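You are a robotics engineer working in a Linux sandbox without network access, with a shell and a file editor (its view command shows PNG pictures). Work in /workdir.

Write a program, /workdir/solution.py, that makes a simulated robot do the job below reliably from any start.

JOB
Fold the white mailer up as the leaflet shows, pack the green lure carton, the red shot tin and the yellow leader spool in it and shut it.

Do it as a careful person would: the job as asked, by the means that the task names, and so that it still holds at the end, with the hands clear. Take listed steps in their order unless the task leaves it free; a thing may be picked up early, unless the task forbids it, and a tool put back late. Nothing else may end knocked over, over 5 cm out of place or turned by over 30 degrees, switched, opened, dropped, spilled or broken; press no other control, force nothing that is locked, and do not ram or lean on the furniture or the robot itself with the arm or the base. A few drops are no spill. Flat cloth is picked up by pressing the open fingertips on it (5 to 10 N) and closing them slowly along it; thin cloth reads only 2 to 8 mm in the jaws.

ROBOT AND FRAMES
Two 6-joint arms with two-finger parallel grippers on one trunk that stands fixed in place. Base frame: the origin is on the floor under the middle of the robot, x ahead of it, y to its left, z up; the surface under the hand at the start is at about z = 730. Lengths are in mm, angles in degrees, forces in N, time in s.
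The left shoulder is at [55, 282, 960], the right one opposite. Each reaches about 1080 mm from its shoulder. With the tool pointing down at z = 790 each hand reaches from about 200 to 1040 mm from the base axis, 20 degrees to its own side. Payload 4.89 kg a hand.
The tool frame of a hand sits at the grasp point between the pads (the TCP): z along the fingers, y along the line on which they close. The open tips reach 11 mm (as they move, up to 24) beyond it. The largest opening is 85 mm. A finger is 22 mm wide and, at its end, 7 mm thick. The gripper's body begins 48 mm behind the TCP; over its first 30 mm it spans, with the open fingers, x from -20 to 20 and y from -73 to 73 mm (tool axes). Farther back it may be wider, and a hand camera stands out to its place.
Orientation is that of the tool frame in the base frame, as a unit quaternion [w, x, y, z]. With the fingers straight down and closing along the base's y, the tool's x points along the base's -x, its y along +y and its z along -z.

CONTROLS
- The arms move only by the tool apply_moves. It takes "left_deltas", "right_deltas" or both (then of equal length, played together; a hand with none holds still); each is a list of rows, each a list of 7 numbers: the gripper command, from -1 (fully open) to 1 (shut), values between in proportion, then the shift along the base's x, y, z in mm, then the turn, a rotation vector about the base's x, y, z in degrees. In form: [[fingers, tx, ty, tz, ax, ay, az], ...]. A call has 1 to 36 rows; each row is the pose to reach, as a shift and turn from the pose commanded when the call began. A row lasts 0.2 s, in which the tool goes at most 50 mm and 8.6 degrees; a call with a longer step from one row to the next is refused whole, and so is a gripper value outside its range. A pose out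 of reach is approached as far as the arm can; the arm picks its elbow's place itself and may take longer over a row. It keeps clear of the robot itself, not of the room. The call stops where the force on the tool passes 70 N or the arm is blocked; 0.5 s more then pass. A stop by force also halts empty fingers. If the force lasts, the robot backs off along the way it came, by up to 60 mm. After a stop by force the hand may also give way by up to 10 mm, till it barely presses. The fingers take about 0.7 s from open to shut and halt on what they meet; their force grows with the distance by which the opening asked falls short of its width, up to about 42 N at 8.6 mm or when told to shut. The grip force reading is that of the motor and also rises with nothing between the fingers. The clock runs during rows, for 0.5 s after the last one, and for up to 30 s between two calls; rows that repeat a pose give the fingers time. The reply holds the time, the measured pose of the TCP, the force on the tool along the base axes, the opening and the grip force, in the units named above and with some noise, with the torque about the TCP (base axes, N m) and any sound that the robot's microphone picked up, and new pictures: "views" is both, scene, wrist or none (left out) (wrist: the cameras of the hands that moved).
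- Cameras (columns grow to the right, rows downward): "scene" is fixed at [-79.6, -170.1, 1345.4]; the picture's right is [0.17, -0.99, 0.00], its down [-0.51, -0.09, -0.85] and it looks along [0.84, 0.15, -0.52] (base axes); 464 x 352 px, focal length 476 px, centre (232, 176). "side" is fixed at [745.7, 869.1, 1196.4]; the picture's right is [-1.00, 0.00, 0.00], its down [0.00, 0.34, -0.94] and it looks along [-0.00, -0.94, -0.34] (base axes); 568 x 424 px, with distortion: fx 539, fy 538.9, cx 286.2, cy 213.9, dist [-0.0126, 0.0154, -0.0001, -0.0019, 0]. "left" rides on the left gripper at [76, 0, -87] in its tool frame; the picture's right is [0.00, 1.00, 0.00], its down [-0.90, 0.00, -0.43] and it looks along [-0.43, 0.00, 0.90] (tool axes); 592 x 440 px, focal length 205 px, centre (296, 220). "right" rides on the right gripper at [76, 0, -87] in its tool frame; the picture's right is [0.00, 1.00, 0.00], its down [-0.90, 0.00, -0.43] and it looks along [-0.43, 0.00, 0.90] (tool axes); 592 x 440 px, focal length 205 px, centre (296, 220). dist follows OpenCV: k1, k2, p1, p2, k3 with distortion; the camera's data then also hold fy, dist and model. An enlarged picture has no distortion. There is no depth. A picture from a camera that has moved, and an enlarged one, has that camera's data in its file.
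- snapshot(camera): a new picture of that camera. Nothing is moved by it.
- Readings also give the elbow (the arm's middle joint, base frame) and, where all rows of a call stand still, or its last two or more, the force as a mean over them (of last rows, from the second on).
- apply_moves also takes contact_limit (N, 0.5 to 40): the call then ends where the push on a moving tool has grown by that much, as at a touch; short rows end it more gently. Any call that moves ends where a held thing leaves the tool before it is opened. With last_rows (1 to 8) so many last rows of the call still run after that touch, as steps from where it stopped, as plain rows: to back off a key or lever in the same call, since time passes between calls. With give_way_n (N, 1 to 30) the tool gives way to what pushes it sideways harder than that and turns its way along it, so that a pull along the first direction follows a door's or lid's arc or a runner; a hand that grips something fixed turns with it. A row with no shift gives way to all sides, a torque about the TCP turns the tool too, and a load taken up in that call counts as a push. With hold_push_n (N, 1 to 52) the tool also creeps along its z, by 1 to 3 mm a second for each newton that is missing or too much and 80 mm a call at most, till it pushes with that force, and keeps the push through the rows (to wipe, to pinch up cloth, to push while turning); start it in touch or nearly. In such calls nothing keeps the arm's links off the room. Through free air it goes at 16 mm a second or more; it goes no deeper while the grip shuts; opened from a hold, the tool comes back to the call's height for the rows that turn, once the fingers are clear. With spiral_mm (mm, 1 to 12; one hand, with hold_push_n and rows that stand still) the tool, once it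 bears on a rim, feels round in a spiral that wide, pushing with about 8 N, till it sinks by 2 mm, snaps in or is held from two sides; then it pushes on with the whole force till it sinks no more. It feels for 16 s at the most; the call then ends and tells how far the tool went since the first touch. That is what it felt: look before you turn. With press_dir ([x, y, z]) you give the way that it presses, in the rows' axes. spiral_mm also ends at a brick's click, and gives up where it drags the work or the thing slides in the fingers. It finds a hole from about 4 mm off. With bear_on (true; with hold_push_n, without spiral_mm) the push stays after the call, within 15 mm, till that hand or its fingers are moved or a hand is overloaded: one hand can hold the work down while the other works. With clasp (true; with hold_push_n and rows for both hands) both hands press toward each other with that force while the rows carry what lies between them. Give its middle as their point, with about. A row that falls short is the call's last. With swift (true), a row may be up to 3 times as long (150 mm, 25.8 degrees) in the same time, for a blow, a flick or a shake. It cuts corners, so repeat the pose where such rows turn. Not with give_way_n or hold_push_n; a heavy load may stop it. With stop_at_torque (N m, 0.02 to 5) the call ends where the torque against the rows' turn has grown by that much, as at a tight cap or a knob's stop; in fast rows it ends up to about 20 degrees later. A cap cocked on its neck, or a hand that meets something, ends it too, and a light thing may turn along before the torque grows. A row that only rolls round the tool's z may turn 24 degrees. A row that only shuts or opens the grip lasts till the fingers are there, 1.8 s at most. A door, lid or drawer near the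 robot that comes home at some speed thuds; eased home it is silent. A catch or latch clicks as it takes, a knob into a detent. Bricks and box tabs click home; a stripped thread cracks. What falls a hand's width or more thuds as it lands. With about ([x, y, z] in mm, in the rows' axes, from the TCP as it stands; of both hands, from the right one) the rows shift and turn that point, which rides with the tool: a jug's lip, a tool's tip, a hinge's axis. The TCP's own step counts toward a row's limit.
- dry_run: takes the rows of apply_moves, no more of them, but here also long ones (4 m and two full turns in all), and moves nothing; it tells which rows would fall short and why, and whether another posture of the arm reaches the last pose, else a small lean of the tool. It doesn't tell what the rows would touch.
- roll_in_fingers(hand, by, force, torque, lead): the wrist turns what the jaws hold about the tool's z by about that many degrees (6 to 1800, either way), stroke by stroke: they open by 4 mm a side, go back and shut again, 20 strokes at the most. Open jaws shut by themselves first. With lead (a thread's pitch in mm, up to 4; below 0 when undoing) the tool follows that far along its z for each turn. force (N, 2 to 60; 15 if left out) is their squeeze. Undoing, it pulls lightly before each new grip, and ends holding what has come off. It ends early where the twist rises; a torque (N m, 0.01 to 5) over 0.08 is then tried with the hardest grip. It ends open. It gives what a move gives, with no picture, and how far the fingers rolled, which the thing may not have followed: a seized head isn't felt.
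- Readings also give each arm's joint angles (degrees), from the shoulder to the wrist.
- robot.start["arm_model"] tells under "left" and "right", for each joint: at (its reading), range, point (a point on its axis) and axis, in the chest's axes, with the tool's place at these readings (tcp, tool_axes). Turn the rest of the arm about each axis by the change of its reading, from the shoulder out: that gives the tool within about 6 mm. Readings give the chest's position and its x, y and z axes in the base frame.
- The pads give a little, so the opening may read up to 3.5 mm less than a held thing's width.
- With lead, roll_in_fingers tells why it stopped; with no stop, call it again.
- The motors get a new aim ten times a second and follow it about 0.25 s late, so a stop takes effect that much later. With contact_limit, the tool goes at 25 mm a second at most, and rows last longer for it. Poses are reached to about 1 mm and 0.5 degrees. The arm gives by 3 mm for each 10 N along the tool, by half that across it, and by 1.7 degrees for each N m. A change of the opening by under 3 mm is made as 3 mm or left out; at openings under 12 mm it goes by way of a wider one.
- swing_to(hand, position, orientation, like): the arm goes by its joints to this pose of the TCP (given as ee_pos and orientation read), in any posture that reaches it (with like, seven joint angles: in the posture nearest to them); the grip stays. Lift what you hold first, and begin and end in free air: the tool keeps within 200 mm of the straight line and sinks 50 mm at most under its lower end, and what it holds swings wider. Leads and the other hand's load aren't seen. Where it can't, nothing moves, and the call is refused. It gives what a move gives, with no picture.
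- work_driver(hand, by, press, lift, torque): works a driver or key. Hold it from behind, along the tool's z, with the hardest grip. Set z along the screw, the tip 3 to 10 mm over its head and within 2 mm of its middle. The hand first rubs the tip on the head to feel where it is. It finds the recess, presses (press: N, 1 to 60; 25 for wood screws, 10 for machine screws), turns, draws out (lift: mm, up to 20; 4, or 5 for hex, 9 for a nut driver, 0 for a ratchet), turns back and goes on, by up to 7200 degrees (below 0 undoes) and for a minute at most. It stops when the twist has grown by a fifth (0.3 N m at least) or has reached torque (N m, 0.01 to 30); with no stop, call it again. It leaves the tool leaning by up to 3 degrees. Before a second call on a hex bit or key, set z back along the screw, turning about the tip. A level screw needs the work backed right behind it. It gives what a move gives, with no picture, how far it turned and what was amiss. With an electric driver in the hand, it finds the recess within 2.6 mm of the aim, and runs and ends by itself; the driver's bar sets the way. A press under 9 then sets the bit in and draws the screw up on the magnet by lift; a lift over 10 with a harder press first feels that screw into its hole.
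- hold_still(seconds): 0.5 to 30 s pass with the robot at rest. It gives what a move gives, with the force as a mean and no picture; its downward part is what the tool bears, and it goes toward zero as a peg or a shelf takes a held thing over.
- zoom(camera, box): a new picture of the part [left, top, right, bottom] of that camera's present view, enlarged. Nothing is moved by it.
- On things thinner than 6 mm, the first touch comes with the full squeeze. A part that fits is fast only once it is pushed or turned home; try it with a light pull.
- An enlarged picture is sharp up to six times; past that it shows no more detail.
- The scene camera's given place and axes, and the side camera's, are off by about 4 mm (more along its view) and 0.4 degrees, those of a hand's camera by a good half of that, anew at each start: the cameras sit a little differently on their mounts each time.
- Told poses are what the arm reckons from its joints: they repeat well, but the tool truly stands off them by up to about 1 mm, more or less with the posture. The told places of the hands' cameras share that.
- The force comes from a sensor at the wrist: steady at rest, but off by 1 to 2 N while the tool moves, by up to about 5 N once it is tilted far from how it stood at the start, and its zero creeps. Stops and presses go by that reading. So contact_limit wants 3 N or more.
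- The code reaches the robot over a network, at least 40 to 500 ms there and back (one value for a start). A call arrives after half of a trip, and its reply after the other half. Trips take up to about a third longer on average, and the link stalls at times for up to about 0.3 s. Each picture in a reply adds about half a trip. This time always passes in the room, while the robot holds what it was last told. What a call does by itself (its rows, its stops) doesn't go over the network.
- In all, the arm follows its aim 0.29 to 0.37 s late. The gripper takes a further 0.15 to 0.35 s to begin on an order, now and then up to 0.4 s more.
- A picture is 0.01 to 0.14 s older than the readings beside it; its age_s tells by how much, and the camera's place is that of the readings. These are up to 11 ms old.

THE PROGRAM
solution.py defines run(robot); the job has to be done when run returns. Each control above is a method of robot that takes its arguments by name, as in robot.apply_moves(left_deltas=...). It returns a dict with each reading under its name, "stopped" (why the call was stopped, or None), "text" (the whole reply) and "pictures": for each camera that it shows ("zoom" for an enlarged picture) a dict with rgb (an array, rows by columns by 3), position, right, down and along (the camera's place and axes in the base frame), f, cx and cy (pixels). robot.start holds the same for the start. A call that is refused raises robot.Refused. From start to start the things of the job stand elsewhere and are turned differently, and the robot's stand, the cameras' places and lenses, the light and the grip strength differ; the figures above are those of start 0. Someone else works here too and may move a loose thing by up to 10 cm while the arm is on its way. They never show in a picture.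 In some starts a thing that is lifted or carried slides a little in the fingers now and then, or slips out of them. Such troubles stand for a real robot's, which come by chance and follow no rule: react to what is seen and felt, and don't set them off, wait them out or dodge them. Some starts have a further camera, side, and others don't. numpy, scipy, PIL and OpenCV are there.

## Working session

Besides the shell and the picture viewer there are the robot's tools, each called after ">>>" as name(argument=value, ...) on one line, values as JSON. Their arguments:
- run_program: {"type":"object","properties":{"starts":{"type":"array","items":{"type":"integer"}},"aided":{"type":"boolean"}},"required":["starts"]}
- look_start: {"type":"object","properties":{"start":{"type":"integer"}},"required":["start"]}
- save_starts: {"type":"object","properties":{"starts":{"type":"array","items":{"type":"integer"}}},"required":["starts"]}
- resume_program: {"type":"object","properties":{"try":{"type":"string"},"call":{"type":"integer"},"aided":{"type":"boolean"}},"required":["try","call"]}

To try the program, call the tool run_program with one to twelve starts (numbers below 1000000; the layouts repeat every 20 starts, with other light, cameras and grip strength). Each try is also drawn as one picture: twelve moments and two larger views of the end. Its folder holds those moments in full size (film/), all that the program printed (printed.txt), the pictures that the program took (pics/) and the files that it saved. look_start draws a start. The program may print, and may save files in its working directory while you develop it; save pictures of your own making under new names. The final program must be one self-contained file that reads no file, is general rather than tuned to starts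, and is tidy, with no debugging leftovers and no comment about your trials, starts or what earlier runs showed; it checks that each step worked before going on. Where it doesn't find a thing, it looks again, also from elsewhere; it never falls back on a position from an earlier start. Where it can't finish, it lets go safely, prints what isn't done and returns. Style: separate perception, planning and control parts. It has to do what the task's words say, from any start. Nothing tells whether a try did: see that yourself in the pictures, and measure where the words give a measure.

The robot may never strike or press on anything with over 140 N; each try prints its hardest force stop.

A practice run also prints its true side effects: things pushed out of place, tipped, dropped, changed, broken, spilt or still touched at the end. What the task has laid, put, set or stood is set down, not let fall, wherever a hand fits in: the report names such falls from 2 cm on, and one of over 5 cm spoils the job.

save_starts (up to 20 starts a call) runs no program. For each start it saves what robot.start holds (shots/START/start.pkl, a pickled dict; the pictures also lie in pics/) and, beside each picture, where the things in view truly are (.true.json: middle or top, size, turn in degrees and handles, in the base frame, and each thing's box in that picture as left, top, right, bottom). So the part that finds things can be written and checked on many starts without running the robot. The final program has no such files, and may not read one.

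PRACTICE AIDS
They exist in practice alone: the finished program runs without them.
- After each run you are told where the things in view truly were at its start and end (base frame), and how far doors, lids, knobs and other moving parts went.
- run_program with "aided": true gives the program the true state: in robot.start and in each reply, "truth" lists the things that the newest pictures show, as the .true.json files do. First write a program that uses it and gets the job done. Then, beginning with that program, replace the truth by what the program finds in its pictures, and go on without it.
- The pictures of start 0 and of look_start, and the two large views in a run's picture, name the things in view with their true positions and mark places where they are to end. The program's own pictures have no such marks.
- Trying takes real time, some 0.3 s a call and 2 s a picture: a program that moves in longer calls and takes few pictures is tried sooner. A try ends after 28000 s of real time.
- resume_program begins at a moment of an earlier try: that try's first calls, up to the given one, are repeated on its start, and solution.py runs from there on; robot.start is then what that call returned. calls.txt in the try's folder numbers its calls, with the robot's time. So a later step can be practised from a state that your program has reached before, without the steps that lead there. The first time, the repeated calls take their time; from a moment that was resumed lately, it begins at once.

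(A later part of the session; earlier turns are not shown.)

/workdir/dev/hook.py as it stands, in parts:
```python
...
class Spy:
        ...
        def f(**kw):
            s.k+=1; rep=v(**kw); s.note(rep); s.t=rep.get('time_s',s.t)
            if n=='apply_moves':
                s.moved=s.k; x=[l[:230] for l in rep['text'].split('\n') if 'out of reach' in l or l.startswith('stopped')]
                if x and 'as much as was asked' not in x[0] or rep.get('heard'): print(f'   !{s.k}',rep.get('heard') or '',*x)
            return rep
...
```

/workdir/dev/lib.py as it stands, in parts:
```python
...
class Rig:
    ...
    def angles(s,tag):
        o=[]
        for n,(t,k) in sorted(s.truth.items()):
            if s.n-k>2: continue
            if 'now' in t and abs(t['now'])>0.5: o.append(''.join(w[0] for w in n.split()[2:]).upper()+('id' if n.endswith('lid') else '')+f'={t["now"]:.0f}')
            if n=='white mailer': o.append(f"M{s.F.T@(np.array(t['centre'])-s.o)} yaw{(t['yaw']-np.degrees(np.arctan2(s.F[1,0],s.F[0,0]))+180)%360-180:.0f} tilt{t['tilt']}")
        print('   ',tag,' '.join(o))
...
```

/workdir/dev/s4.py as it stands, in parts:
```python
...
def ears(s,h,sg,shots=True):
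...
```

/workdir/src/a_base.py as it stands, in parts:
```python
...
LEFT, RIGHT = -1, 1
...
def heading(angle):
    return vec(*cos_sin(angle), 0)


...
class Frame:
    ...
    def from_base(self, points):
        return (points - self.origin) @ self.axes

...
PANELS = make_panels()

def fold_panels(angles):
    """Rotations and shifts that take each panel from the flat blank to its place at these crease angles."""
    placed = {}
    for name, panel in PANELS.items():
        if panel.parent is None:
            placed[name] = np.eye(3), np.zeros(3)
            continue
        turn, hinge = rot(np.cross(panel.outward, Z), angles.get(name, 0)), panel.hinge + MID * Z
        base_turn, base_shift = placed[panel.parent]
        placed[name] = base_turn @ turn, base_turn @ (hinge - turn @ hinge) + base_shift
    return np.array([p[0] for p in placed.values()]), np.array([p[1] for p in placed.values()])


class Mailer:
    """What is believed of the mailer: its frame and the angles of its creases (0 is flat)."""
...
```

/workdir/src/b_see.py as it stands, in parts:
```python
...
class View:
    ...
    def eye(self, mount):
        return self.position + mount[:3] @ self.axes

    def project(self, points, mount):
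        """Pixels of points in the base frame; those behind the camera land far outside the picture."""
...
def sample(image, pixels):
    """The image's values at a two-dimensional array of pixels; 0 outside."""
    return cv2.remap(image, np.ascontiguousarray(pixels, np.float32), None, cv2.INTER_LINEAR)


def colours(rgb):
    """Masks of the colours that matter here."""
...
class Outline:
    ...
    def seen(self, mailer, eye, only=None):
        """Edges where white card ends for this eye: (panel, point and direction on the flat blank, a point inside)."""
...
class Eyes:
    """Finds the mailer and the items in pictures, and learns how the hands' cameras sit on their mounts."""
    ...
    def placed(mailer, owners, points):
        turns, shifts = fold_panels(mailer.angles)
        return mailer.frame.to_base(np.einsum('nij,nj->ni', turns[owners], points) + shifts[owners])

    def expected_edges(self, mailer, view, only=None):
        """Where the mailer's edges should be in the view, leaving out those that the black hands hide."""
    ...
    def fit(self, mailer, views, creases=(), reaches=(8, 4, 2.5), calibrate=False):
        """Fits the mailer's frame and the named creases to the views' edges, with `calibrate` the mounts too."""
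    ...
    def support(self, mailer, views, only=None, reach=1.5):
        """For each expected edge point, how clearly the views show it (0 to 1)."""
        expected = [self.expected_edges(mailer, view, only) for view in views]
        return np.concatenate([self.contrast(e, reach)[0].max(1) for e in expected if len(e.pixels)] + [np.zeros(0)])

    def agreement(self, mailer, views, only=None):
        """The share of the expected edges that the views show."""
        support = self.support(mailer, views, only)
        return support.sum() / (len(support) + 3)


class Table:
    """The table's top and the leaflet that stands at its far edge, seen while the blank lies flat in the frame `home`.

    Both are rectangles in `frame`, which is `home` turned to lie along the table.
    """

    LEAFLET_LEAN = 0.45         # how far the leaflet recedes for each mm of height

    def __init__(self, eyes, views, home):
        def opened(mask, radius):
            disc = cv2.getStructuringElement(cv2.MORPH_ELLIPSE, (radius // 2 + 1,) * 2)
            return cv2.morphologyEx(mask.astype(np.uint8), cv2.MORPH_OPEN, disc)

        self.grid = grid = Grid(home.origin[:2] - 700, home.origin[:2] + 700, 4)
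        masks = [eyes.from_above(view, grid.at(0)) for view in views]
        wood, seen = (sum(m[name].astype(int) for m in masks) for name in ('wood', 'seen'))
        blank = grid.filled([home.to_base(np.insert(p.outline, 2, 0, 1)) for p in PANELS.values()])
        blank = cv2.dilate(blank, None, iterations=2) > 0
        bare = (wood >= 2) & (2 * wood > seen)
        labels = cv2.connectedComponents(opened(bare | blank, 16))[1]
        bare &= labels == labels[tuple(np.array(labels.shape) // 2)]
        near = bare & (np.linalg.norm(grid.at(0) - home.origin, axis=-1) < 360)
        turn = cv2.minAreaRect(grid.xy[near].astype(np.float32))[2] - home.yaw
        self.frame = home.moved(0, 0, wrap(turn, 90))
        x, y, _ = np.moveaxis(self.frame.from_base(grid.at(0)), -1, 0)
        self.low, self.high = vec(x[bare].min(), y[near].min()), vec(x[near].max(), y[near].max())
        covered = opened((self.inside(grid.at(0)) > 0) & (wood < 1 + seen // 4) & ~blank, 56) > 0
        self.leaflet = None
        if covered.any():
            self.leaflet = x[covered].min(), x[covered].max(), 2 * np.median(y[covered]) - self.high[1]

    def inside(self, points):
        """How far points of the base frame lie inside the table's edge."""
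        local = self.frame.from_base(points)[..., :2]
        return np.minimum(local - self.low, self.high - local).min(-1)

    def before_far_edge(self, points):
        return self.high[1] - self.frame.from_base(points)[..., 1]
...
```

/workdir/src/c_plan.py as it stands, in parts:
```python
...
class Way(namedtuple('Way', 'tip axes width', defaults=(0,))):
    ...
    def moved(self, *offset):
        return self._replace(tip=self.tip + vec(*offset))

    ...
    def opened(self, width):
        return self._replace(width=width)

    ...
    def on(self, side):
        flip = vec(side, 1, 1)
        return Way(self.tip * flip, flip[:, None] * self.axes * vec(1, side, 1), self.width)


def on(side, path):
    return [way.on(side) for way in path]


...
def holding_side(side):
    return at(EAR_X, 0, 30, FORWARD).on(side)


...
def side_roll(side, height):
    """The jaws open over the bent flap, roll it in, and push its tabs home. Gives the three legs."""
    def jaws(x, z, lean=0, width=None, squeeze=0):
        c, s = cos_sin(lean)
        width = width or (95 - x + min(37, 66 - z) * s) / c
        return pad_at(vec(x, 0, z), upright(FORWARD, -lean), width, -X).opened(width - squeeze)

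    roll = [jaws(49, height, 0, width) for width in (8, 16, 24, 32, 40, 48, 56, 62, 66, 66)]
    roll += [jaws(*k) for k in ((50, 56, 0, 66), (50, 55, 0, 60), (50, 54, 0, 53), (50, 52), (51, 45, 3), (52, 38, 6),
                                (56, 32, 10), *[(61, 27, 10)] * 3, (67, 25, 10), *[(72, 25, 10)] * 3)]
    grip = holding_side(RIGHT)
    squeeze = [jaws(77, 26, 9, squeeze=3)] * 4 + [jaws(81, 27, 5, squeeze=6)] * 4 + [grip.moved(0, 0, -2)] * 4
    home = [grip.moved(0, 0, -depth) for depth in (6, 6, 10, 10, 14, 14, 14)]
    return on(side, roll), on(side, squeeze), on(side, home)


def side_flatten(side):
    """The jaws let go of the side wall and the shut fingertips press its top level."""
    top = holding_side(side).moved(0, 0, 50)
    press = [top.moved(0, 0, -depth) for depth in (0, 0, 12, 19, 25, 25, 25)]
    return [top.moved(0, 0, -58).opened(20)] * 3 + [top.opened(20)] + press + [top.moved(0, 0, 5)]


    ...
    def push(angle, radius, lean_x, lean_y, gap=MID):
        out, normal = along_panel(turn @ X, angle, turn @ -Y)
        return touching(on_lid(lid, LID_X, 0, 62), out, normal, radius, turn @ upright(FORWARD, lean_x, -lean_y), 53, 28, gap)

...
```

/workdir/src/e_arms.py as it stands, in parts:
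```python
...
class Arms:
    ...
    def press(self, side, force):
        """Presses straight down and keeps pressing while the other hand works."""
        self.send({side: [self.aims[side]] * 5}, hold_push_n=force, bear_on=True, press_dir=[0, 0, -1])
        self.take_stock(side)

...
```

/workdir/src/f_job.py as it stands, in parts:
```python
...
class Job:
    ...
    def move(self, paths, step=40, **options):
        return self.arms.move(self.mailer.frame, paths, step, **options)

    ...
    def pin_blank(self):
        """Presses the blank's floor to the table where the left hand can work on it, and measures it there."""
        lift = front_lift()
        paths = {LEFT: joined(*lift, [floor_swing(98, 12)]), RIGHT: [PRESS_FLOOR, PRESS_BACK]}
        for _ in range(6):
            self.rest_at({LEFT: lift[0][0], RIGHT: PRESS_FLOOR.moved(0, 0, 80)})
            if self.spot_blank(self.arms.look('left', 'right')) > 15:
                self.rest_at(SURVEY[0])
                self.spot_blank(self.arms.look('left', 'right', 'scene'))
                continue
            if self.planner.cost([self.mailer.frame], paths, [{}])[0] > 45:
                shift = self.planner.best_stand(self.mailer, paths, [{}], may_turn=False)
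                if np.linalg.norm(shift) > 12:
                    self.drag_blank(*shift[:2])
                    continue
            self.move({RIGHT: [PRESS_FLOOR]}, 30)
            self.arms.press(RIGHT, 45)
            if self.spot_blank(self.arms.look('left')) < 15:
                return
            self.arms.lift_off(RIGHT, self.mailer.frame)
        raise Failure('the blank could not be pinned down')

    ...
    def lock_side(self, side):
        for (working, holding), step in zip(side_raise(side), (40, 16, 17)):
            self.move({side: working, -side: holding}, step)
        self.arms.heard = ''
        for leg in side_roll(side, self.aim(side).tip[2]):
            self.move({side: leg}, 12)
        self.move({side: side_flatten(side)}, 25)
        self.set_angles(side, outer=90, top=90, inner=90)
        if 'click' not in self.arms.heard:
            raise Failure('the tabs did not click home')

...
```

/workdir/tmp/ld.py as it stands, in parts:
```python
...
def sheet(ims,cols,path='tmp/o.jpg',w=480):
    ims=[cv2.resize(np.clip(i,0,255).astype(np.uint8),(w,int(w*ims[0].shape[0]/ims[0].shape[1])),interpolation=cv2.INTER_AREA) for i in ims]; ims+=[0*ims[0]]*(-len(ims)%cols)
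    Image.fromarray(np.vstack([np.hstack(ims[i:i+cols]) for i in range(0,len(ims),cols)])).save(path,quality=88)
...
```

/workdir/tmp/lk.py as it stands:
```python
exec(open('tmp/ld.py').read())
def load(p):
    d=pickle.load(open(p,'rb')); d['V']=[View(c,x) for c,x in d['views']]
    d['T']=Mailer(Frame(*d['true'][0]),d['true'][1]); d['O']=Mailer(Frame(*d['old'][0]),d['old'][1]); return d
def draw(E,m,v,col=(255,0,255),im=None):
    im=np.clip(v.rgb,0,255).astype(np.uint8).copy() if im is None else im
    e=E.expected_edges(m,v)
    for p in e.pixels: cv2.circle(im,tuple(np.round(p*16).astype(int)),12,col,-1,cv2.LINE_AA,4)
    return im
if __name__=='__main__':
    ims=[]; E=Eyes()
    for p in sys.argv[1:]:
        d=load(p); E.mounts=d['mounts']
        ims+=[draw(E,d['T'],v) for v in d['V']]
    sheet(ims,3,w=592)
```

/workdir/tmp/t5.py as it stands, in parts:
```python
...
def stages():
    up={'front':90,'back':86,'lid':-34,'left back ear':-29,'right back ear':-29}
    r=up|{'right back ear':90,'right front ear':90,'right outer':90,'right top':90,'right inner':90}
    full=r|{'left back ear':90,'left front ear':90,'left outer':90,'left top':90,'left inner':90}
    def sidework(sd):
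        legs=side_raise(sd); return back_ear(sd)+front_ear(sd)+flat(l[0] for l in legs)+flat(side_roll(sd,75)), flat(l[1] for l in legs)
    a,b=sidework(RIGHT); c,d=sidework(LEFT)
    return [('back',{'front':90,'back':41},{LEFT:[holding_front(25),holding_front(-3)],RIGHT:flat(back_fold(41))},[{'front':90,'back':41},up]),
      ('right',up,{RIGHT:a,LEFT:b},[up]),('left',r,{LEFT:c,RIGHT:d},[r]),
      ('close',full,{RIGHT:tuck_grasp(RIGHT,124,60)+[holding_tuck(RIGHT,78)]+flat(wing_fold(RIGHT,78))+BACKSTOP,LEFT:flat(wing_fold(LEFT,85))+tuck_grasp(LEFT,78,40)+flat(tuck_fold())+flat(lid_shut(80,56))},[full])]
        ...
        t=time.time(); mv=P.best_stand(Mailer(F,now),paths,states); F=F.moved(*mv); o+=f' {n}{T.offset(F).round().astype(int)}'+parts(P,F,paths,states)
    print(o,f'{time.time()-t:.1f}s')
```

>>> resume_program(try="044_start6", call=76, aided=true)

```text
start 6: the program ran to its end; ended at 224 s after 18 calls; force stops 0; side effects: order box right side is still touched; order box right inner is still touched; order box left side is still touched; order box left inner is still touched; picture: runs/046_start6/film.png
truly, at the start (base frame, mm): white mailer middle [536.0, -49.0, 731.0], turned -147.0 degrees; green lure carton middle [803.0, 215.0, 738.0], turned -46.0 degrees; white mailer inside top [538.0, -52.0, 733.0], turned -147.0 degrees; red shot tin middle [685.0, 237.0, 738.0], turned -153.0 degrees; yellow leader spool middle [613.0, 178.0, 738.0], turned 153.0 degrees; white mailer lid middle [631.0, -195.0, 731.0], turned to -0.0 degrees (shut 90.0, open 0.0); white mailer right lid wing middle [543.0, -253.0, 731.0], turned to 0.0 degrees (shut 90.0, open 0.0); white mailer back wall middle [584.0, -123.0, 731.0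], turned to -0.0 degrees (shut 90.0, open 0.0); white mailer right back ear middle [487.0, -184.0, 731.0], turned to 0.0 degrees (shut 90.0, open 0.0); white mailer tuck flap middle [677.0, -265.0, 731.0], turned to -0.0 degrees (shut 90.0, open 0.0); white mailer left lid wing middle [720.0, -138.0, 731.0], turned to 0.0 degrees (shut 90.0, open 0.0); white mailer right outer wall middle [431.0, -117.0, 731.0], turned to -0.0 degrees (shut 90.0, open 0.0); white mailer left back ear middle [680.0, -59.0, 731.0], turned to 0.0 degrees (shut 90.0, open 0.0); white mailer right wall top middle [402.0, -136.0, 731.0], turned to 0.0 degrees (shut 90.0, open 0.0); white mailer right inner wall middle [374.0, -155.0, 731.0], turned to 0.0 degrees (shut 90.0, open 0.0); white mailer left outer wall middle [641.0, 19.0, 731.0], turned to -0.0 degrees (shut 90.0, open 0.0)
truly, at the end (base frame, mm): white mailer middle [475.0, -46.0, 732.0], turned -147.0 degrees; green lure carton middle [803.0, 215.0, 738.0], turned -46.0 degrees; white mailer inside top [477.0, -49.0, 733.0], turned -147.0 degrees; red shot tin middle [685.0, 237.0, 738.0], turned -153.0 degrees; yellow leader spool middle [613.0, 178.0, 738.0], turned 153.0 degrees; white mailer right wall top middle [399.0, -95.0, 795.0], turned to 90.2 degrees (shut 90.0, open 0.0); white mailer left wall top middle [551.0, 3.0, 795.0], turned to 82.0 degrees (shut 90.0, open 0.0); white mailer left inner wall middle [548.0, 1.0, 764.0], turned to 98.4 degrees (shut 90.0, open 0.0); white mailer left outer wall middle [553.0, 5.0, 763.0], turned to 90.0 degrees (shut 90.0, open 0.0); white mailer right inner wall middle [402.0, -93.0, 764.0], turned to 90.3 degrees (shut 90.0, open 0.0); white mailer right outer wall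 middle [397.0, -97.0, 763.0], turned to 89.7 degrees (shut 90.0, open 0.0); white mailer left back ear middle [568.0, -24.0, 762.0], turned to 89.6 degrees (shut 90.0, open 0.0); white mailer left front ear middle [534.0, 30.0, 762.0], turned to 89.6 degrees (shut 90.0, open 0.0); white mailer right front ear middle [382.0, -68.0, 762.0], turned to 89.5 degrees (shut 90.0, open 0.0); white mailer right back ear middle [417.0, -122.0, 762.0], turned to 89.5 degrees (shut 90.0, open 0.0); white mailer back wall middle [506.0, -94.0, 763.0], turned to 88.9 degrees (shut 90.0, open 0.0)
truly, parts that move: white mailer lid turns from 90 (shut) to 0 (open) degrees: -0 at the start, -0 to -0 on the way, -0 at the end; white mailer right lid wing turns from 90 (shut) to 0 (open) degrees: 0 at the start, 0 to 0 on the way, 0 at the end; white mailer back wall turns from 90 (shut) to 0 (open) degrees: -0 at the start, -0 to 88.9 on the way, 88.9 at the end; white mailer right back ear turns from 90 (shut) to 0 (open) degrees: 0 at the start, 0 to 89.6 on the way, 89.5 at the end; white mailer tuck flap turns from 90 (shut) to 0 (open) degrees: -0 at the start, -0 to -0 on the way, -0 at the end; white mailer left lid wing turns from 90 (shut) to 0 (open) degrees: 0 at the start, -6.6 to 0 on the way, -6.6 at the end; white mailer right outer wall turns from 90 (shut) to 0 (open) degrees: -0 at the start, -0 to 90 on the way, 89.7 at the end; white mailer left back ear turns from 90 (shut) to 0 (open) degrees: 0 at the start, 0 to 89.7 on the way, 89.6 at the end
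now @78 [-0.7  0.1  0.4] LT70.2 LI109.9 LO90.1 LFE89.7 LBE89.7 | [-90.8  -0.1  29.6] F[-0.3 -8.4 31.8] w9.2 | [90.2 -0.  30.3] F[1.5 2.2 0. ] w9.5
up @80 [-0.5 -0.1  0.2] LT71.1 LI109.0 LO90.0 LFE89.6 LBE89.6 | [-90.4  -0.3  29.6] F[-2.6 -0.9  0.4] w9.2 | [90.5 -0.1 30.1] F[3.  0.7 0.6] w9.5
   grip 35.1
open @82 [-1.4 -0.3 -0. ] LT75.4 LI103.7 LO89.7 LFE89.5 LBE89.5 | [-89.7   0.   30.1] F[ 0.3 -1.2  0.9] w15.2 | [89.6  0.1 30.1] F[ 0.7 -0.1  0.1] w9.5
   grip 0.2
rise @84 [-1.4 -0.3 -0. ] LT75.9 LI103.3 LO89.7 LFE89.5 LBE89.5 LW-6.6 | [-89.8  -0.1  38.4] F[0.5 0.3 0.6] w15.2 | [89.7  0.  30.1] F[0.5 0.3 0.2] w9.5
   grip 0.1
light @86 [-0.2 -0.3  0.2] LT76.7 LI103.6 LO90.0 LFE89.6 LBE89.6 LW-6.6 | [-90.3  -0.6  38.6] F[-2.4  0.7  0. ] w9.5 | [90.5 -0.1 30.1] F[ 3.1 -0.4  1. ] w9.5
   grip 17.7
d2 @88 [-0.8  0.   0.4] LT77.0 LI103.3 LO90.0 LFE89.6 LBE89.6 LW-6.6 | [-90.6   0.3  38. ] F[-1.1 -3.1 13.4] w9.5 | [90.3  0.1 30.1] F[ 2.6  1.6 -0.1] w9.5
   grip 18.9
   !89 click, click
d-4 @90 [-0.8  0.   0.4] LT80.8 LI99.6 LO90.0 LFE89.6 LBE89.6 LW-6.6 | [-90.8   0.3  37.5] F[ 0.1 -5.6 25.7] w9.5 | [90.3  0.1 30.2] F[ 1.7  1.7 -0.2] w9.5
   grip 18.7
d-10 @92 [-0.7  0.2  0.3] LT81.6 LI98.8 LO90.0 LFE89.6 LBE89.6 | [-90.9   1.3  31.8] F[ 0.8 -4.  26.5] w9.5 | [90.3 -0.  30.3] F[ 1.4  0.9 -0.1] w9.5
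   grip 19.3
d-16 @94 [-0.7  0.2  0.3] LT82.0 LI98.4 LO90.0 LFE89.6 LBE89.6 | [-91.    1.7  26.2] F[-0.4 -1.  26.3] w9.5 | [90.2  0.  30.2] F[ 1.8  0.9 -0.2] w9.5
   grip 18.8
```

```bash
cd /workdir
python3 - <<'E'
s=open('src/c_plan.py').read()
a=s.index('    grip = holding_side(RIGHT)\n    squeeze'); b=s.index('def side_flatten')
s=s[:a]+'''    squeeze = [jaws(77, 26, 9, squeeze=3)] * 4 + [jaws(81, 27, 5, squeeze=6)] * 4
    return on(side, roll), on(side, squeeze)


def side_seat(side, height):
    """The jaws close lightly on the rolled wall and slide down it, which drags its tabs into their slots."""
    grip = holding_side(side).moved(0, 0, height - 30).opened(7.5)
    return [grip] * 4 + [grip.moved(0, 0, -depth) for depth in (4, 8, 12, 15, 18, 20, 20, 20)]


'''+s[b:]
s=s.replace('"""The jaws open over the bent flap, roll it in, and push its tabs home. Gives the three legs."""','"""The jaws open over the bent flap, roll it in, and squeeze it against the ears. Gives the two legs."""')
open('src/c_plan.py','w').write(s)
s=open('src/f_job.py').read()
s=s.replace("""        self.move({side: side_flatten(side)}, 25)
""","""        self.move({side: side_seat(side, 29)}, 12)
        for offset in (0, 2, -2):
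            if self.arms.heard.count('click') < 2:
                seat = [way.moved(offset, 0, 0) for way in side_seat(side, 40)]
                self.move({side: [holding_side(side).moved(0, 0, -8).opened(15)] * 4 + [seat[0].opened(15)] + seat}, 12)
        self.move({side: side_flatten(side)}, 25)
""")
s=s.replace("self.arms.press(RIGHT, 45)","self.arms.press(RIGHT, 38)")
open('src/f_job.py','w').write(s)
E
ls runs/044_start12/look*; python3 - <<'E'
__name__='x'; exec(open('tmp/lk.py').read())
E=Eyes(); ims=[]
for k in (40,61,69,81,87,96,127,142,149,157):
    d=load(f'runs/044_start12/look{k:03d}.pkl'); E.mounts=d['mounts']
    for v in d['V']:
        im=draw(E,d['T'],v); cv2.putText(im,f'{k} {v.camera}',(5,25),0,0.9,(0,255,0),2); ims.append(im)
sheet(ims,6,w=330)
E
```

```text
runs/044_start12/look027.pkl
runs/044_start12/look040.pkl
runs/044_start12/look048.pkl
runs/044_start12/look061.pkl
runs/044_start12/look069.pkl
runs/044_start12/look081.pkl
runs/044_start12/look087.pkl
runs/044_start12/look096.pkl
runs/044_start12/look108.pkl
runs/044_start12/look120.pkl
runs/044_start12/look127.pkl
runs/044_start12/look142.pkl
runs/044_start12/look149.pkl
runs/044_start12/look157.pkl
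```

View /workdir/tmp/o.jpg

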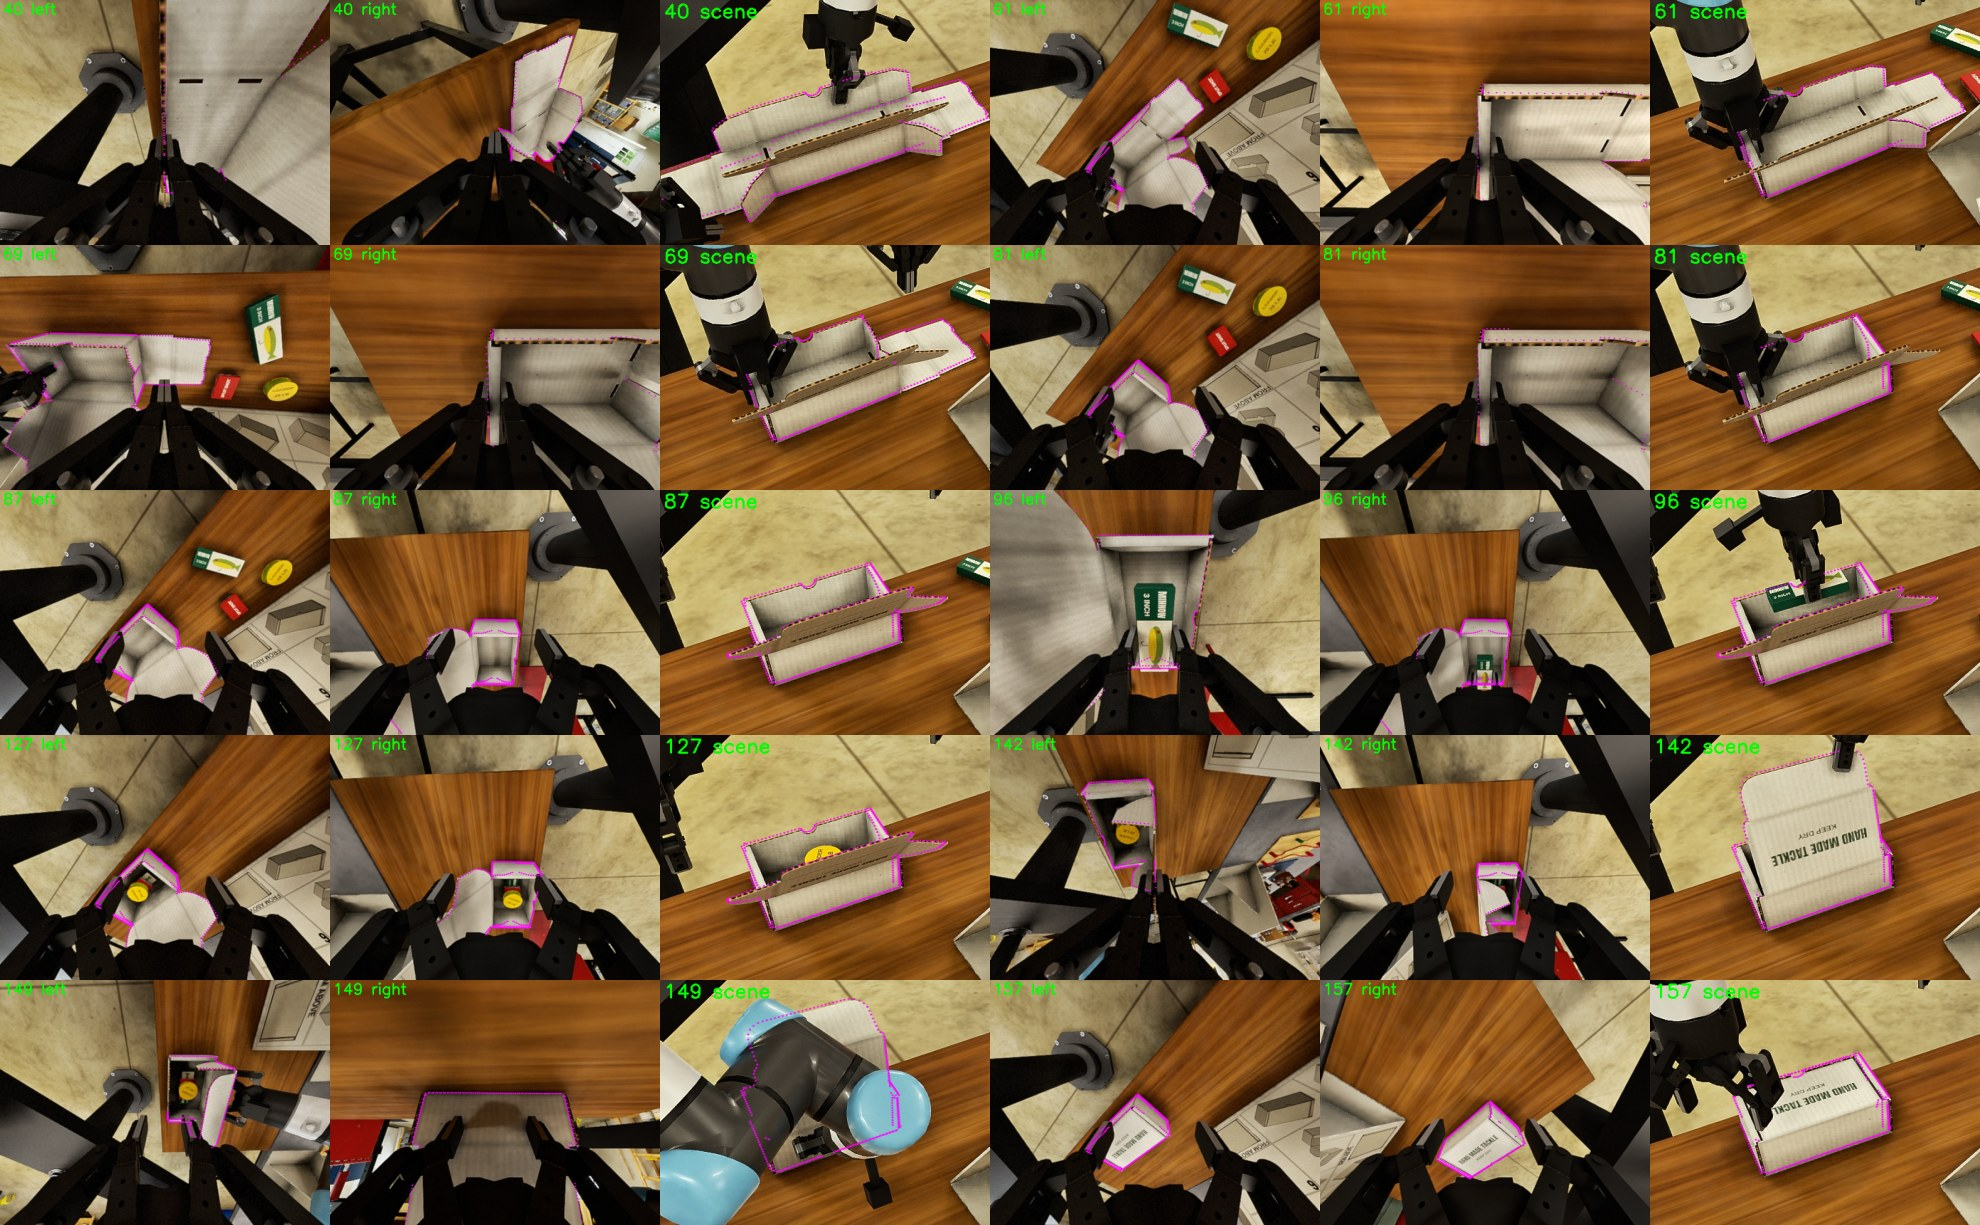

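```bash
cd /workdir && cat > tmp/v1.py <<'E'
__name__='x'; exec(open('tmp/lk.py').read())
def short(n): return ''.join(w[0] for w in n.split()).upper() if ' ' in n else n[:2]
E=Eyes()
for p in sorted(glob.glob('runs/044_start*/look*.pkl'),key=lambda p:p[-7:]):
    d=load(p); E.mounts=d['mounts']; V=d['V'][:2]; t=time.time()
    m=E.fit(d['O'],V,d['creases'])
    print(p[14:-4].replace('/look',':').ljust(7),d['step'][:14].ljust(14),'err',d['T'].frame.offset(m.frame),' '.join(f"{short(c)} {d['O'].angles.get(c,0):.0f}>{m.angles[c]:.0f}({d['seen'].get(c,np.nan):.0f})" for c in d['creases']),f"agree {E.agreement(m,V):.2f}",[len(E.expected_edges(m,v).pixels) for v in V],f'{time.time()-t:.2f}s')
E
python3 tmp/v1.py
```

```text
6:027   creasing the b err [ 2.3 -0.3 -0.2] ba 41>39(39) li 0>0(nan) agree 0.91 [22, 193] 0.10s
4:027   creasing the b err [ 2.5  0.3 -0.2] ba 41>39(39) li 0>0(nan) agree 0.82 [95, 266] 0.09s
12:027  creasing the b err [ 0.4 -0.2  0.3] ba 41>39(39) li 0>0(nan) agree 0.78 [80, 228] 0.10s
6:040   raising the ba err [ 2.7 -0.4 -0.2] ba 86>86(85) li -34>-33(nan) LBE -29>-37(-35) RBE -29>-37(-35) agree 0.92 [53, 210] 0.11s
4:040   raising the ba err [ 2.3  0.8 -0. ] ba 86>86(85) li -34>-34(nan) LBE -29>-36(nan) RBE -29>-36(-35) agree 0.88 [95, 214] 0.11s
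12:040  raising the ba err [0.8 0.3 0.5] ba 86>88(86) li -34>-36(nan) LBE -29>-37(nan) RBE -29>-30(-36) agree 0.77 [82, 226] 0.10s
6:047   folding the ri err [ 1.8  0.7 -0.3] ba 85>85(81) li -34>-30(nan) RBE 90>91(91) RFE 90>90(91) agree 0.82 [26, 300] 0.11s
4:048   folding the ri err [0.8 0.8 0.1] ba 85>85(86) li -34>-37(nan) RBE 90>93(92) RFE 90>90(91) agree 0.79 [71, 301] 0.11s
12:048  folding the ri err [-1.1  0.6  0.4] ba 86>84(82) li -34>-33(nan) RBE 90>93(93) RFE 90>89(90) agree 0.79 [64, 290] 0.11s
6:061   changing hands err [2.1 0.6 0. ] fr 90>89(90) ba 81>87(88) li -34>-38(-38) LBE -35>-27(nan) agree 0.86 [283, 119] 0.11s
12:061  changing hands err [-1.   0.7  0.7] fr 90>89(90) ba 82>87(88) li -34>-35(-37) LBE -29>-32(nan) agree 0.79 [292, 90] 0.11s
4:062   changing hands err [ 1.   0.9 -0.1] fr 90>90(90) ba 86>87(88) li -34>-34(-36) LBE -29>-38(nan) agree 0.75 [353, 110] 0.11s
6:069   folding the le err [ 0.2  0.5 -0.3] ba 88>89(88) li -38>-43(nan) LBE 90>93(93) LFE 90>89(90) agree 0.83 [353, 98] 0.12s
12:069  folding the le err [-0.8  0.7  0.5] ba 88>90(88) li -37>-38(nan) LBE 90>94(93) LFE 90>90(88) agree 0.85 [359, 72] 0.11s
4:070   folding the le err [ 0.4  1.1 -0. ] ba 88>89(88) li -36>-39(nan) LBE 90>92(92) LFE 90>90(90) agree 0.83 [373, 86] 0.12s
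4:081   setting the tr err [0.5 0.8 0.1] li -36>-39(-39) agree 0.76 [312, 87] 0.10s
12:081  setting the tr err [-0.9  1.   0.2] li -37>-36(-37) agree 0.77 [267, 86] 0.09s
4:087   setting the tr err [ 1.3  0.7 -0.3] li -39>-39(nan) agree 0.79 [319, 291] 0.09s
12:087  setting the tr err [-0.6  0.4  0.3] li -37>-37(nan) agree 0.81 [300, 292] 0.10s
4:096   packing the gr err [-0.  -0.1 -0. ]  agree 0.69 [142, 289] 0.09s
12:096  packing the gr err [-0.7 -0.2  0.6]  agree 0.73 [159, 287] 0.09s
4:108   packing the re err [0.5 0.  0.1]  agree 0.71 [159, 284] 0.09s
12:108  packing the re err [ 1.2 -0.2  0.6]  agree 0.73 [182, 289] 0.09s
4:120   packing the ye err [-0.9  0.2 -0.1]  agree 0.78 [177, 264] 0.09s
12:120  packing the ye err [-0.7  0.   0.6]  agree 0.80 [170, 272] 0.10s
4:127   folding the wi err [ 1.4  0.7 -0.4] li -39>-39(nan) agree 0.80 [341, 296] 0.10s
12:127  folding the wi err [0.4 0.7 0.6] li -37>-37(nan) agree 0.80 [318, 288] 0.10s
4:142   folding the wi err [ 2.  -0.7  0.5] LW 92>94(94) RW 92>97(94) agree 0.81 [294, 251] 0.10s
12:142  folding the wi err [ 1.5 -0.6  0.5] LW 92>95(94) RW 92>99(94) agree 0.74 [257, 251] 0.10s
4:149   shutting the l err [ 2.1 -2.  -0.2] li 5>4(6) tu 56>54(nan) agree 0.84 [241, 177] 0.10s
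12:149  shutting the l err [-0.2 -0.  -0.4] li 5>6(6) tu 56>54(nan) agree 0.73 [217, 179] 0.10s
4:157   shutting the l err [ 1.5 -0.8 -0.1] li 90>92(nan) agree 0.85 [371, 331] 0.10s
12:157  shutting the l err [ 0.7 -0.1  0.4] li 90>92(nan) agree 0.86 [328, 328] 0.10s
```

```bash
cd /workdir && python3 - <<'E'
s=open('src/a_base.py').read()
s=s.replace('''def fold_panels(angles):''','''def carried_by(name):
    """A panel and all that hang on it."""
    return [name] + [n for child, panel in PANELS.items() if panel.parent == name for n in carried_by(child)]


def fold_panels(angles):''')
open('src/a_base.py','w').write(s)
s=open('src/b_see.py').read()
s=s.replace('''        return support.sum() / (len(support) + 3)
''','''        return support.sum() / (len(support) + 3)

    def merit(self, mailer, views, only=None, reach=1.5):
        """Expected edges that are there, weighed against those that are not."""
        return np.sum(self.support(mailer, views, only, reach) - 0.45)

    def search(self, mailer, views):
        """The mailer shifted and turned to the places where its outline best parts white from wood."""
        moves = np.array(list(product(range(-132, 133, 12), range(-132, 133, 12), range(-40, 41, 8))))
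        frames, scores = [mailer.frame.moved(*move) for move in moves], 0
        axes, origins = np.array([f.axes.T for f in frames]), np.array([f.origin for f in frames])[:, None]
        for view in views:
            mount, masks = self.mounts[view.camera], colours(view.rgb)
            evidence = cv2.GaussianBlur(np.float32(masks['white']) - masks['wood'], (0, 0), 2)
            owners, edge, _, inside = (a[::4] for a in self.outline.seen(mailer, view.eye(mount)))
            for sign in (1, -1):
                points = mailer.frame.from_base(self.placed(mailer, owners, edge + 8 * sign * (inside - edge)))
                scores = scores + sign * sample(evidence, view.project(points @ axes + origins, mount)).sum(1)
        for _ in range(3):
            best = scores.argmax()
            scores[np.linalg.norm((moves - moves[best]) * (1, 1, 2), axis=1) < 30] = -np.inf
            yield Mailer(frames[best], mailer.angles)

    def scan(self, mailer, views, crease):
        """The mailer with one crease at the angle that the views bear out best."""
        guesses = [Mailer(mailer.frame, mailer.angles | {crease: angle}) for angle in range(-50, 111, 4)]
        return max(guesses, key=lambda guess: self.merit(guess, views, carried_by(crease), 4))

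    def track(self, mailer, views, creases):
        """The mailer as the views show it, even if it has been moved or the named creases are not as believed."""
        def better(old, *new):
            best = max((self.fit(guess, views, creases) for guess in new), key=lambda m: self.merit(m, views))
            return best if self.merit(best, views) > self.merit(old, views) + 6 else old

        found = self.fit(mailer, views, creases)
        if self.agreement(found, views) < 0.6:
            found = better(found, mailer, *self.search(mailer, views))
        for crease in creases:
            if self.agreement(found, views, carried_by(crease)) < 0.55:
                found = better(found, self.scan(found, views, crease))
        return found
''')
open('src/b_see.py','w').write(s)
E
cat > tmp/v2.py <<'E'
__name__='x'; exec(open('tmp/lk.py').read())
def short(n): return ''.join(w[0] for w in n.split()).upper() if ' ' in n else n[:2]
E=Eyes(); rng=np.random.default_rng(0)
def test(p,ang={},move=(0,0,0),creases=None):
    d=load(p); E.mounts=d['mounts']; V=d['V'][:2]; t=time.time(); c=creases or tuple(ang) or d['creases']
    O=Mailer(d['O'].frame.moved(*move),d['O'].angles|ang); m=E.track(O,V,c)
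    print(p[9:-4].replace('/look',':').ljust(12),np.round(move),'err',d['T'].frame.offset(m.frame),' '.join(f"{short(k)} {O.angles.get(k,0):.0f}>{m.angles[k]:.0f}({d['T'].angles.get(k,0):.0f},{E.agreement(m,V,carried_by(k)):.2f})" for k in c),f"agree {E.agreement(m,V):.2f}",f'{time.time()-t:.1f}s')
if sys.argv[1]=='move':
  for p in sorted(glob.glob('runs/044_start*/look*.pkl'),key=lambda p:p[-7:]):
    if int(p[-7:-4]) in (87,96,120,127,157):
        for _ in range(2): a=rng.uniform(0,360); test(p,move=(*(heading(a)[:2]*rng.uniform(30,100)),rng.uniform(-25,25)))
else:
  for s in (4,12):
    P=lambda k:sorted(glob.glob(f'runs/044_start{s}/look*.pkl'),key=lambda p:abs(int(p[-7:-4])-k))[0]
    test(P(27),{'back':86,'lid':-34}); test(P(27),{'back':10}); test(P(40),{'back':60,'lid':0}); test(P(48),{'right back ear':40,'right front ear':60}); test(P(61),{'left back ear':90,'left front ear':90})
    test(P(69),{'left outer':90,'left top':90,'left inner':90},creases=('left outer','left top','left inner')); test(P(127),{'left wing':92,'right wing':92}); test(P(127),{'lid':-10}); test(P(142),{'left wing':60,'right wing':50}); test(P(149),{'lid':90,'tuck':90}); test(P(157),{'lid':50,'tuck':50})
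E
python3 tmp/v2.py move; python3 tmp/v2.py ang
```

```text
start4:087   [-32. -37. -23.] err [ 1.3  0.7 -0.3] li -39>-39(-39,0.85) agree 0.79 0.7s
start4:087   [86.  9. 21.] err [ 1.3  0.7 -0.3] li -39>-39(-39,0.86) agree 0.79 0.7s
start12:087  [-64. -50.   2.] err [-0.6  0.4  0.4] li -37>-38(-37,0.82) agree 0.81 0.7s
start12:087  [ 80. -35. -25.] err [-0.6  0.4  0.4] li -37>-38(-37,0.80) agree 0.80 0.8s
start4:096   [ 20. -25.  11.] err [ 0.3  0.  -0.3]  agree 0.68 0.6s
start4:096   [41. 81.  2.] err [-0.2 -0.1  0. ]  agree 0.69 0.6s
start12:096  [-18.  57. -24.] err [-0.8 -0.2  0.6]  agree 0.73 0.6s
start12:096  [55. 54.  7.] err [-0.7 -0.2  0.6]  agree 0.73 0.7s
start4:120   [-43. -38.  25.] err [ 0.   3.8 -2.6]  agree 0.64 0.7s
start4:120   [77. -9.  8.] err [-0.9  0.2 -0.1]  agree 0.78 0.7s
start12:120  [-22. -53. -18.] err [-0.7  0.   0.6]  agree 0.80 0.7s
start12:120  [-12. -66.  -9.] err [-0.7  0.   0.6]  agree 0.80 0.7s
start4:127   [-92.   8.  22.] err [ 1.4  0.7 -0.4] li -39>-39(-39,0.88) agree 0.80 0.7s
start4:127   [-44.  55.  -9.] err [ 1.4  0.7 -0.4] li -39>-39(-39,0.87) agree 0.80 0.8s
start12:127  [-45. -30.  -5.] err [0.3 0.7 0.5] li -37>-39(-37,0.88) agree 0.80 0.8s
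start12:127  [ 35. -29.   6.] err [0.3 0.6 0.5] li -37>-37(-37,0.87) agree 0.80 0.8s
start4:157   [76. 44. 14.] err [ 1.5 -0.8 -0.1] li 90>92(90,0.85) agree 0.85 0.7s
start4:157   [  6.  91. -22.] err [ 1.2 -0.7 -0.2] li 90>92(90,0.85) agree 0.86 0.7s
start12:157  [-21.  35.  -2.] err [ 0.7 -0.1  0.4] li 90>92(90,0.83) agree 0.86 0.7s
start12:157  [ 13. -44. -22.] err [ 0.6 -0.1  0.3] li 90>91(90,0.83) agree 0.87 0.7s
start4:027   [0 0 0] err [ 2.4  0.3 -0.2] ba 86>39(39,0.77) li -34>0(0,0.70) agree 0.82 1.0s
start4:027   [0 0 0] err [ 2.4  0.3 -0.2] ba 10>39(39,0.77) agree 0.82 1.2s
start4:040   [0 0 0] err [ 2.3  0.7 -0. ] ba 60>81(85,0.67) li 0>4(-34,0.72) agree 0.83 0.6s
start4:048   [0 0 0] err [0.9 0.8 0.1] RBE 40>93(92,0.88) RFE 60>60(91,0.41) agree 0.77 0.9s
start4:062   [0 0 0] err [ 1.   0.8 -0.1] LBE 90>-41(-29,0.60) LFE 90>-1(0,0.86) agree 0.75 0.8s
start4:070   [0 0 0] err [ 0.5  1.1 -0.1] LO 90>94(0,0.39) LT 90>90(1,0.24) LI 90>90(-0,0.00) agree 0.73 1.3s
start4:127   [0 0 0] err [ 1.3  0.6 -0.4] LW 92>-32(-10,0.78) RW 92>-2(1,0.90) agree 0.79 0.9s
start4:127   [0 0 0] err [ 1.4  0.7 -0.4] li -10>-39(-39,0.87) agree 0.80 0.5s
start4:142   [0 0 0] err [ 2.  -0.6  0.6] LW 60>57(94,0.68) RW 50>97(94,0.84) agree 0.79 0.5s
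start4:149   [0 0 0] err [ 2.1 -2.  -0.2] li 90>4(6,0.85) tu 90>91(56,0.83) agree 0.84 0.5s
start4:157   [0 0 0] err [ 1.5 -0.8 -0.1] li 50>92(90,0.83) tu 50>86(90,0.71) agree 0.85 0.9s
start12:027  [0 0 0] err [ 0.3 -0.2  0.3] ba 86>39(39,0.82) li -34>-2(0,0.72) agree 0.75 1.5s
start12:027  [0 0 0] err [ 0.5 -0.2  0.3] ba 10>39(39,0.89) agree 0.79 1.1s
start12:040  [0 0 0] err [0.8 0.3 0.5] ba 60>83(86,0.50) li 0>4(-34,0.48) agree 0.73 0.9s
start12:048  [0 0 0] err [-0.8  0.7  0.3] RBE 40>93(93,0.86) RFE 60>90(90,0.69) agree 0.79 0.8s
start12:061  [0 0 0] err [-1.1  0.7  0.7] LBE 90>-36(-29,0.84) LFE 90>-1(-0,0.79) agree 0.73 0.8s
start12:069  [0 0 0] err [-1.1  0.9  0.3] LO 90>95(0,0.33) LT 90>90(0,0.09) LI 90>90(-0,0.00) agree 0.70 1.3s
start12:127  [0 0 0] err [0.3 0.6 0.4] LW 92>-13(-15,0.86) RW 92>-1(1,0.90) agree 0.80 0.9s
start12:127  [0 0 0] err [0.3 0.6 0.5] li -10>-25(-37,0.57) agree 0.75 0.1s
start12:142  [0 0 0] err [ 1.4 -0.6  0.5] LW 60>60(94,0.57) RW 50>98(94,0.82) agree 0.72 0.5s
start12:149  [0 0 0] err [-0.2  0.  -0.5] li 90>6(6,0.86) tu 90>90(56,0.86) agree 0.71 1.2s
start12:157  [0 0 0] err [ 0.6 -0.1  0.4] li 50>92(90,0.83) tu 50>86(90,0.70) agree 0.86 1.0s
```

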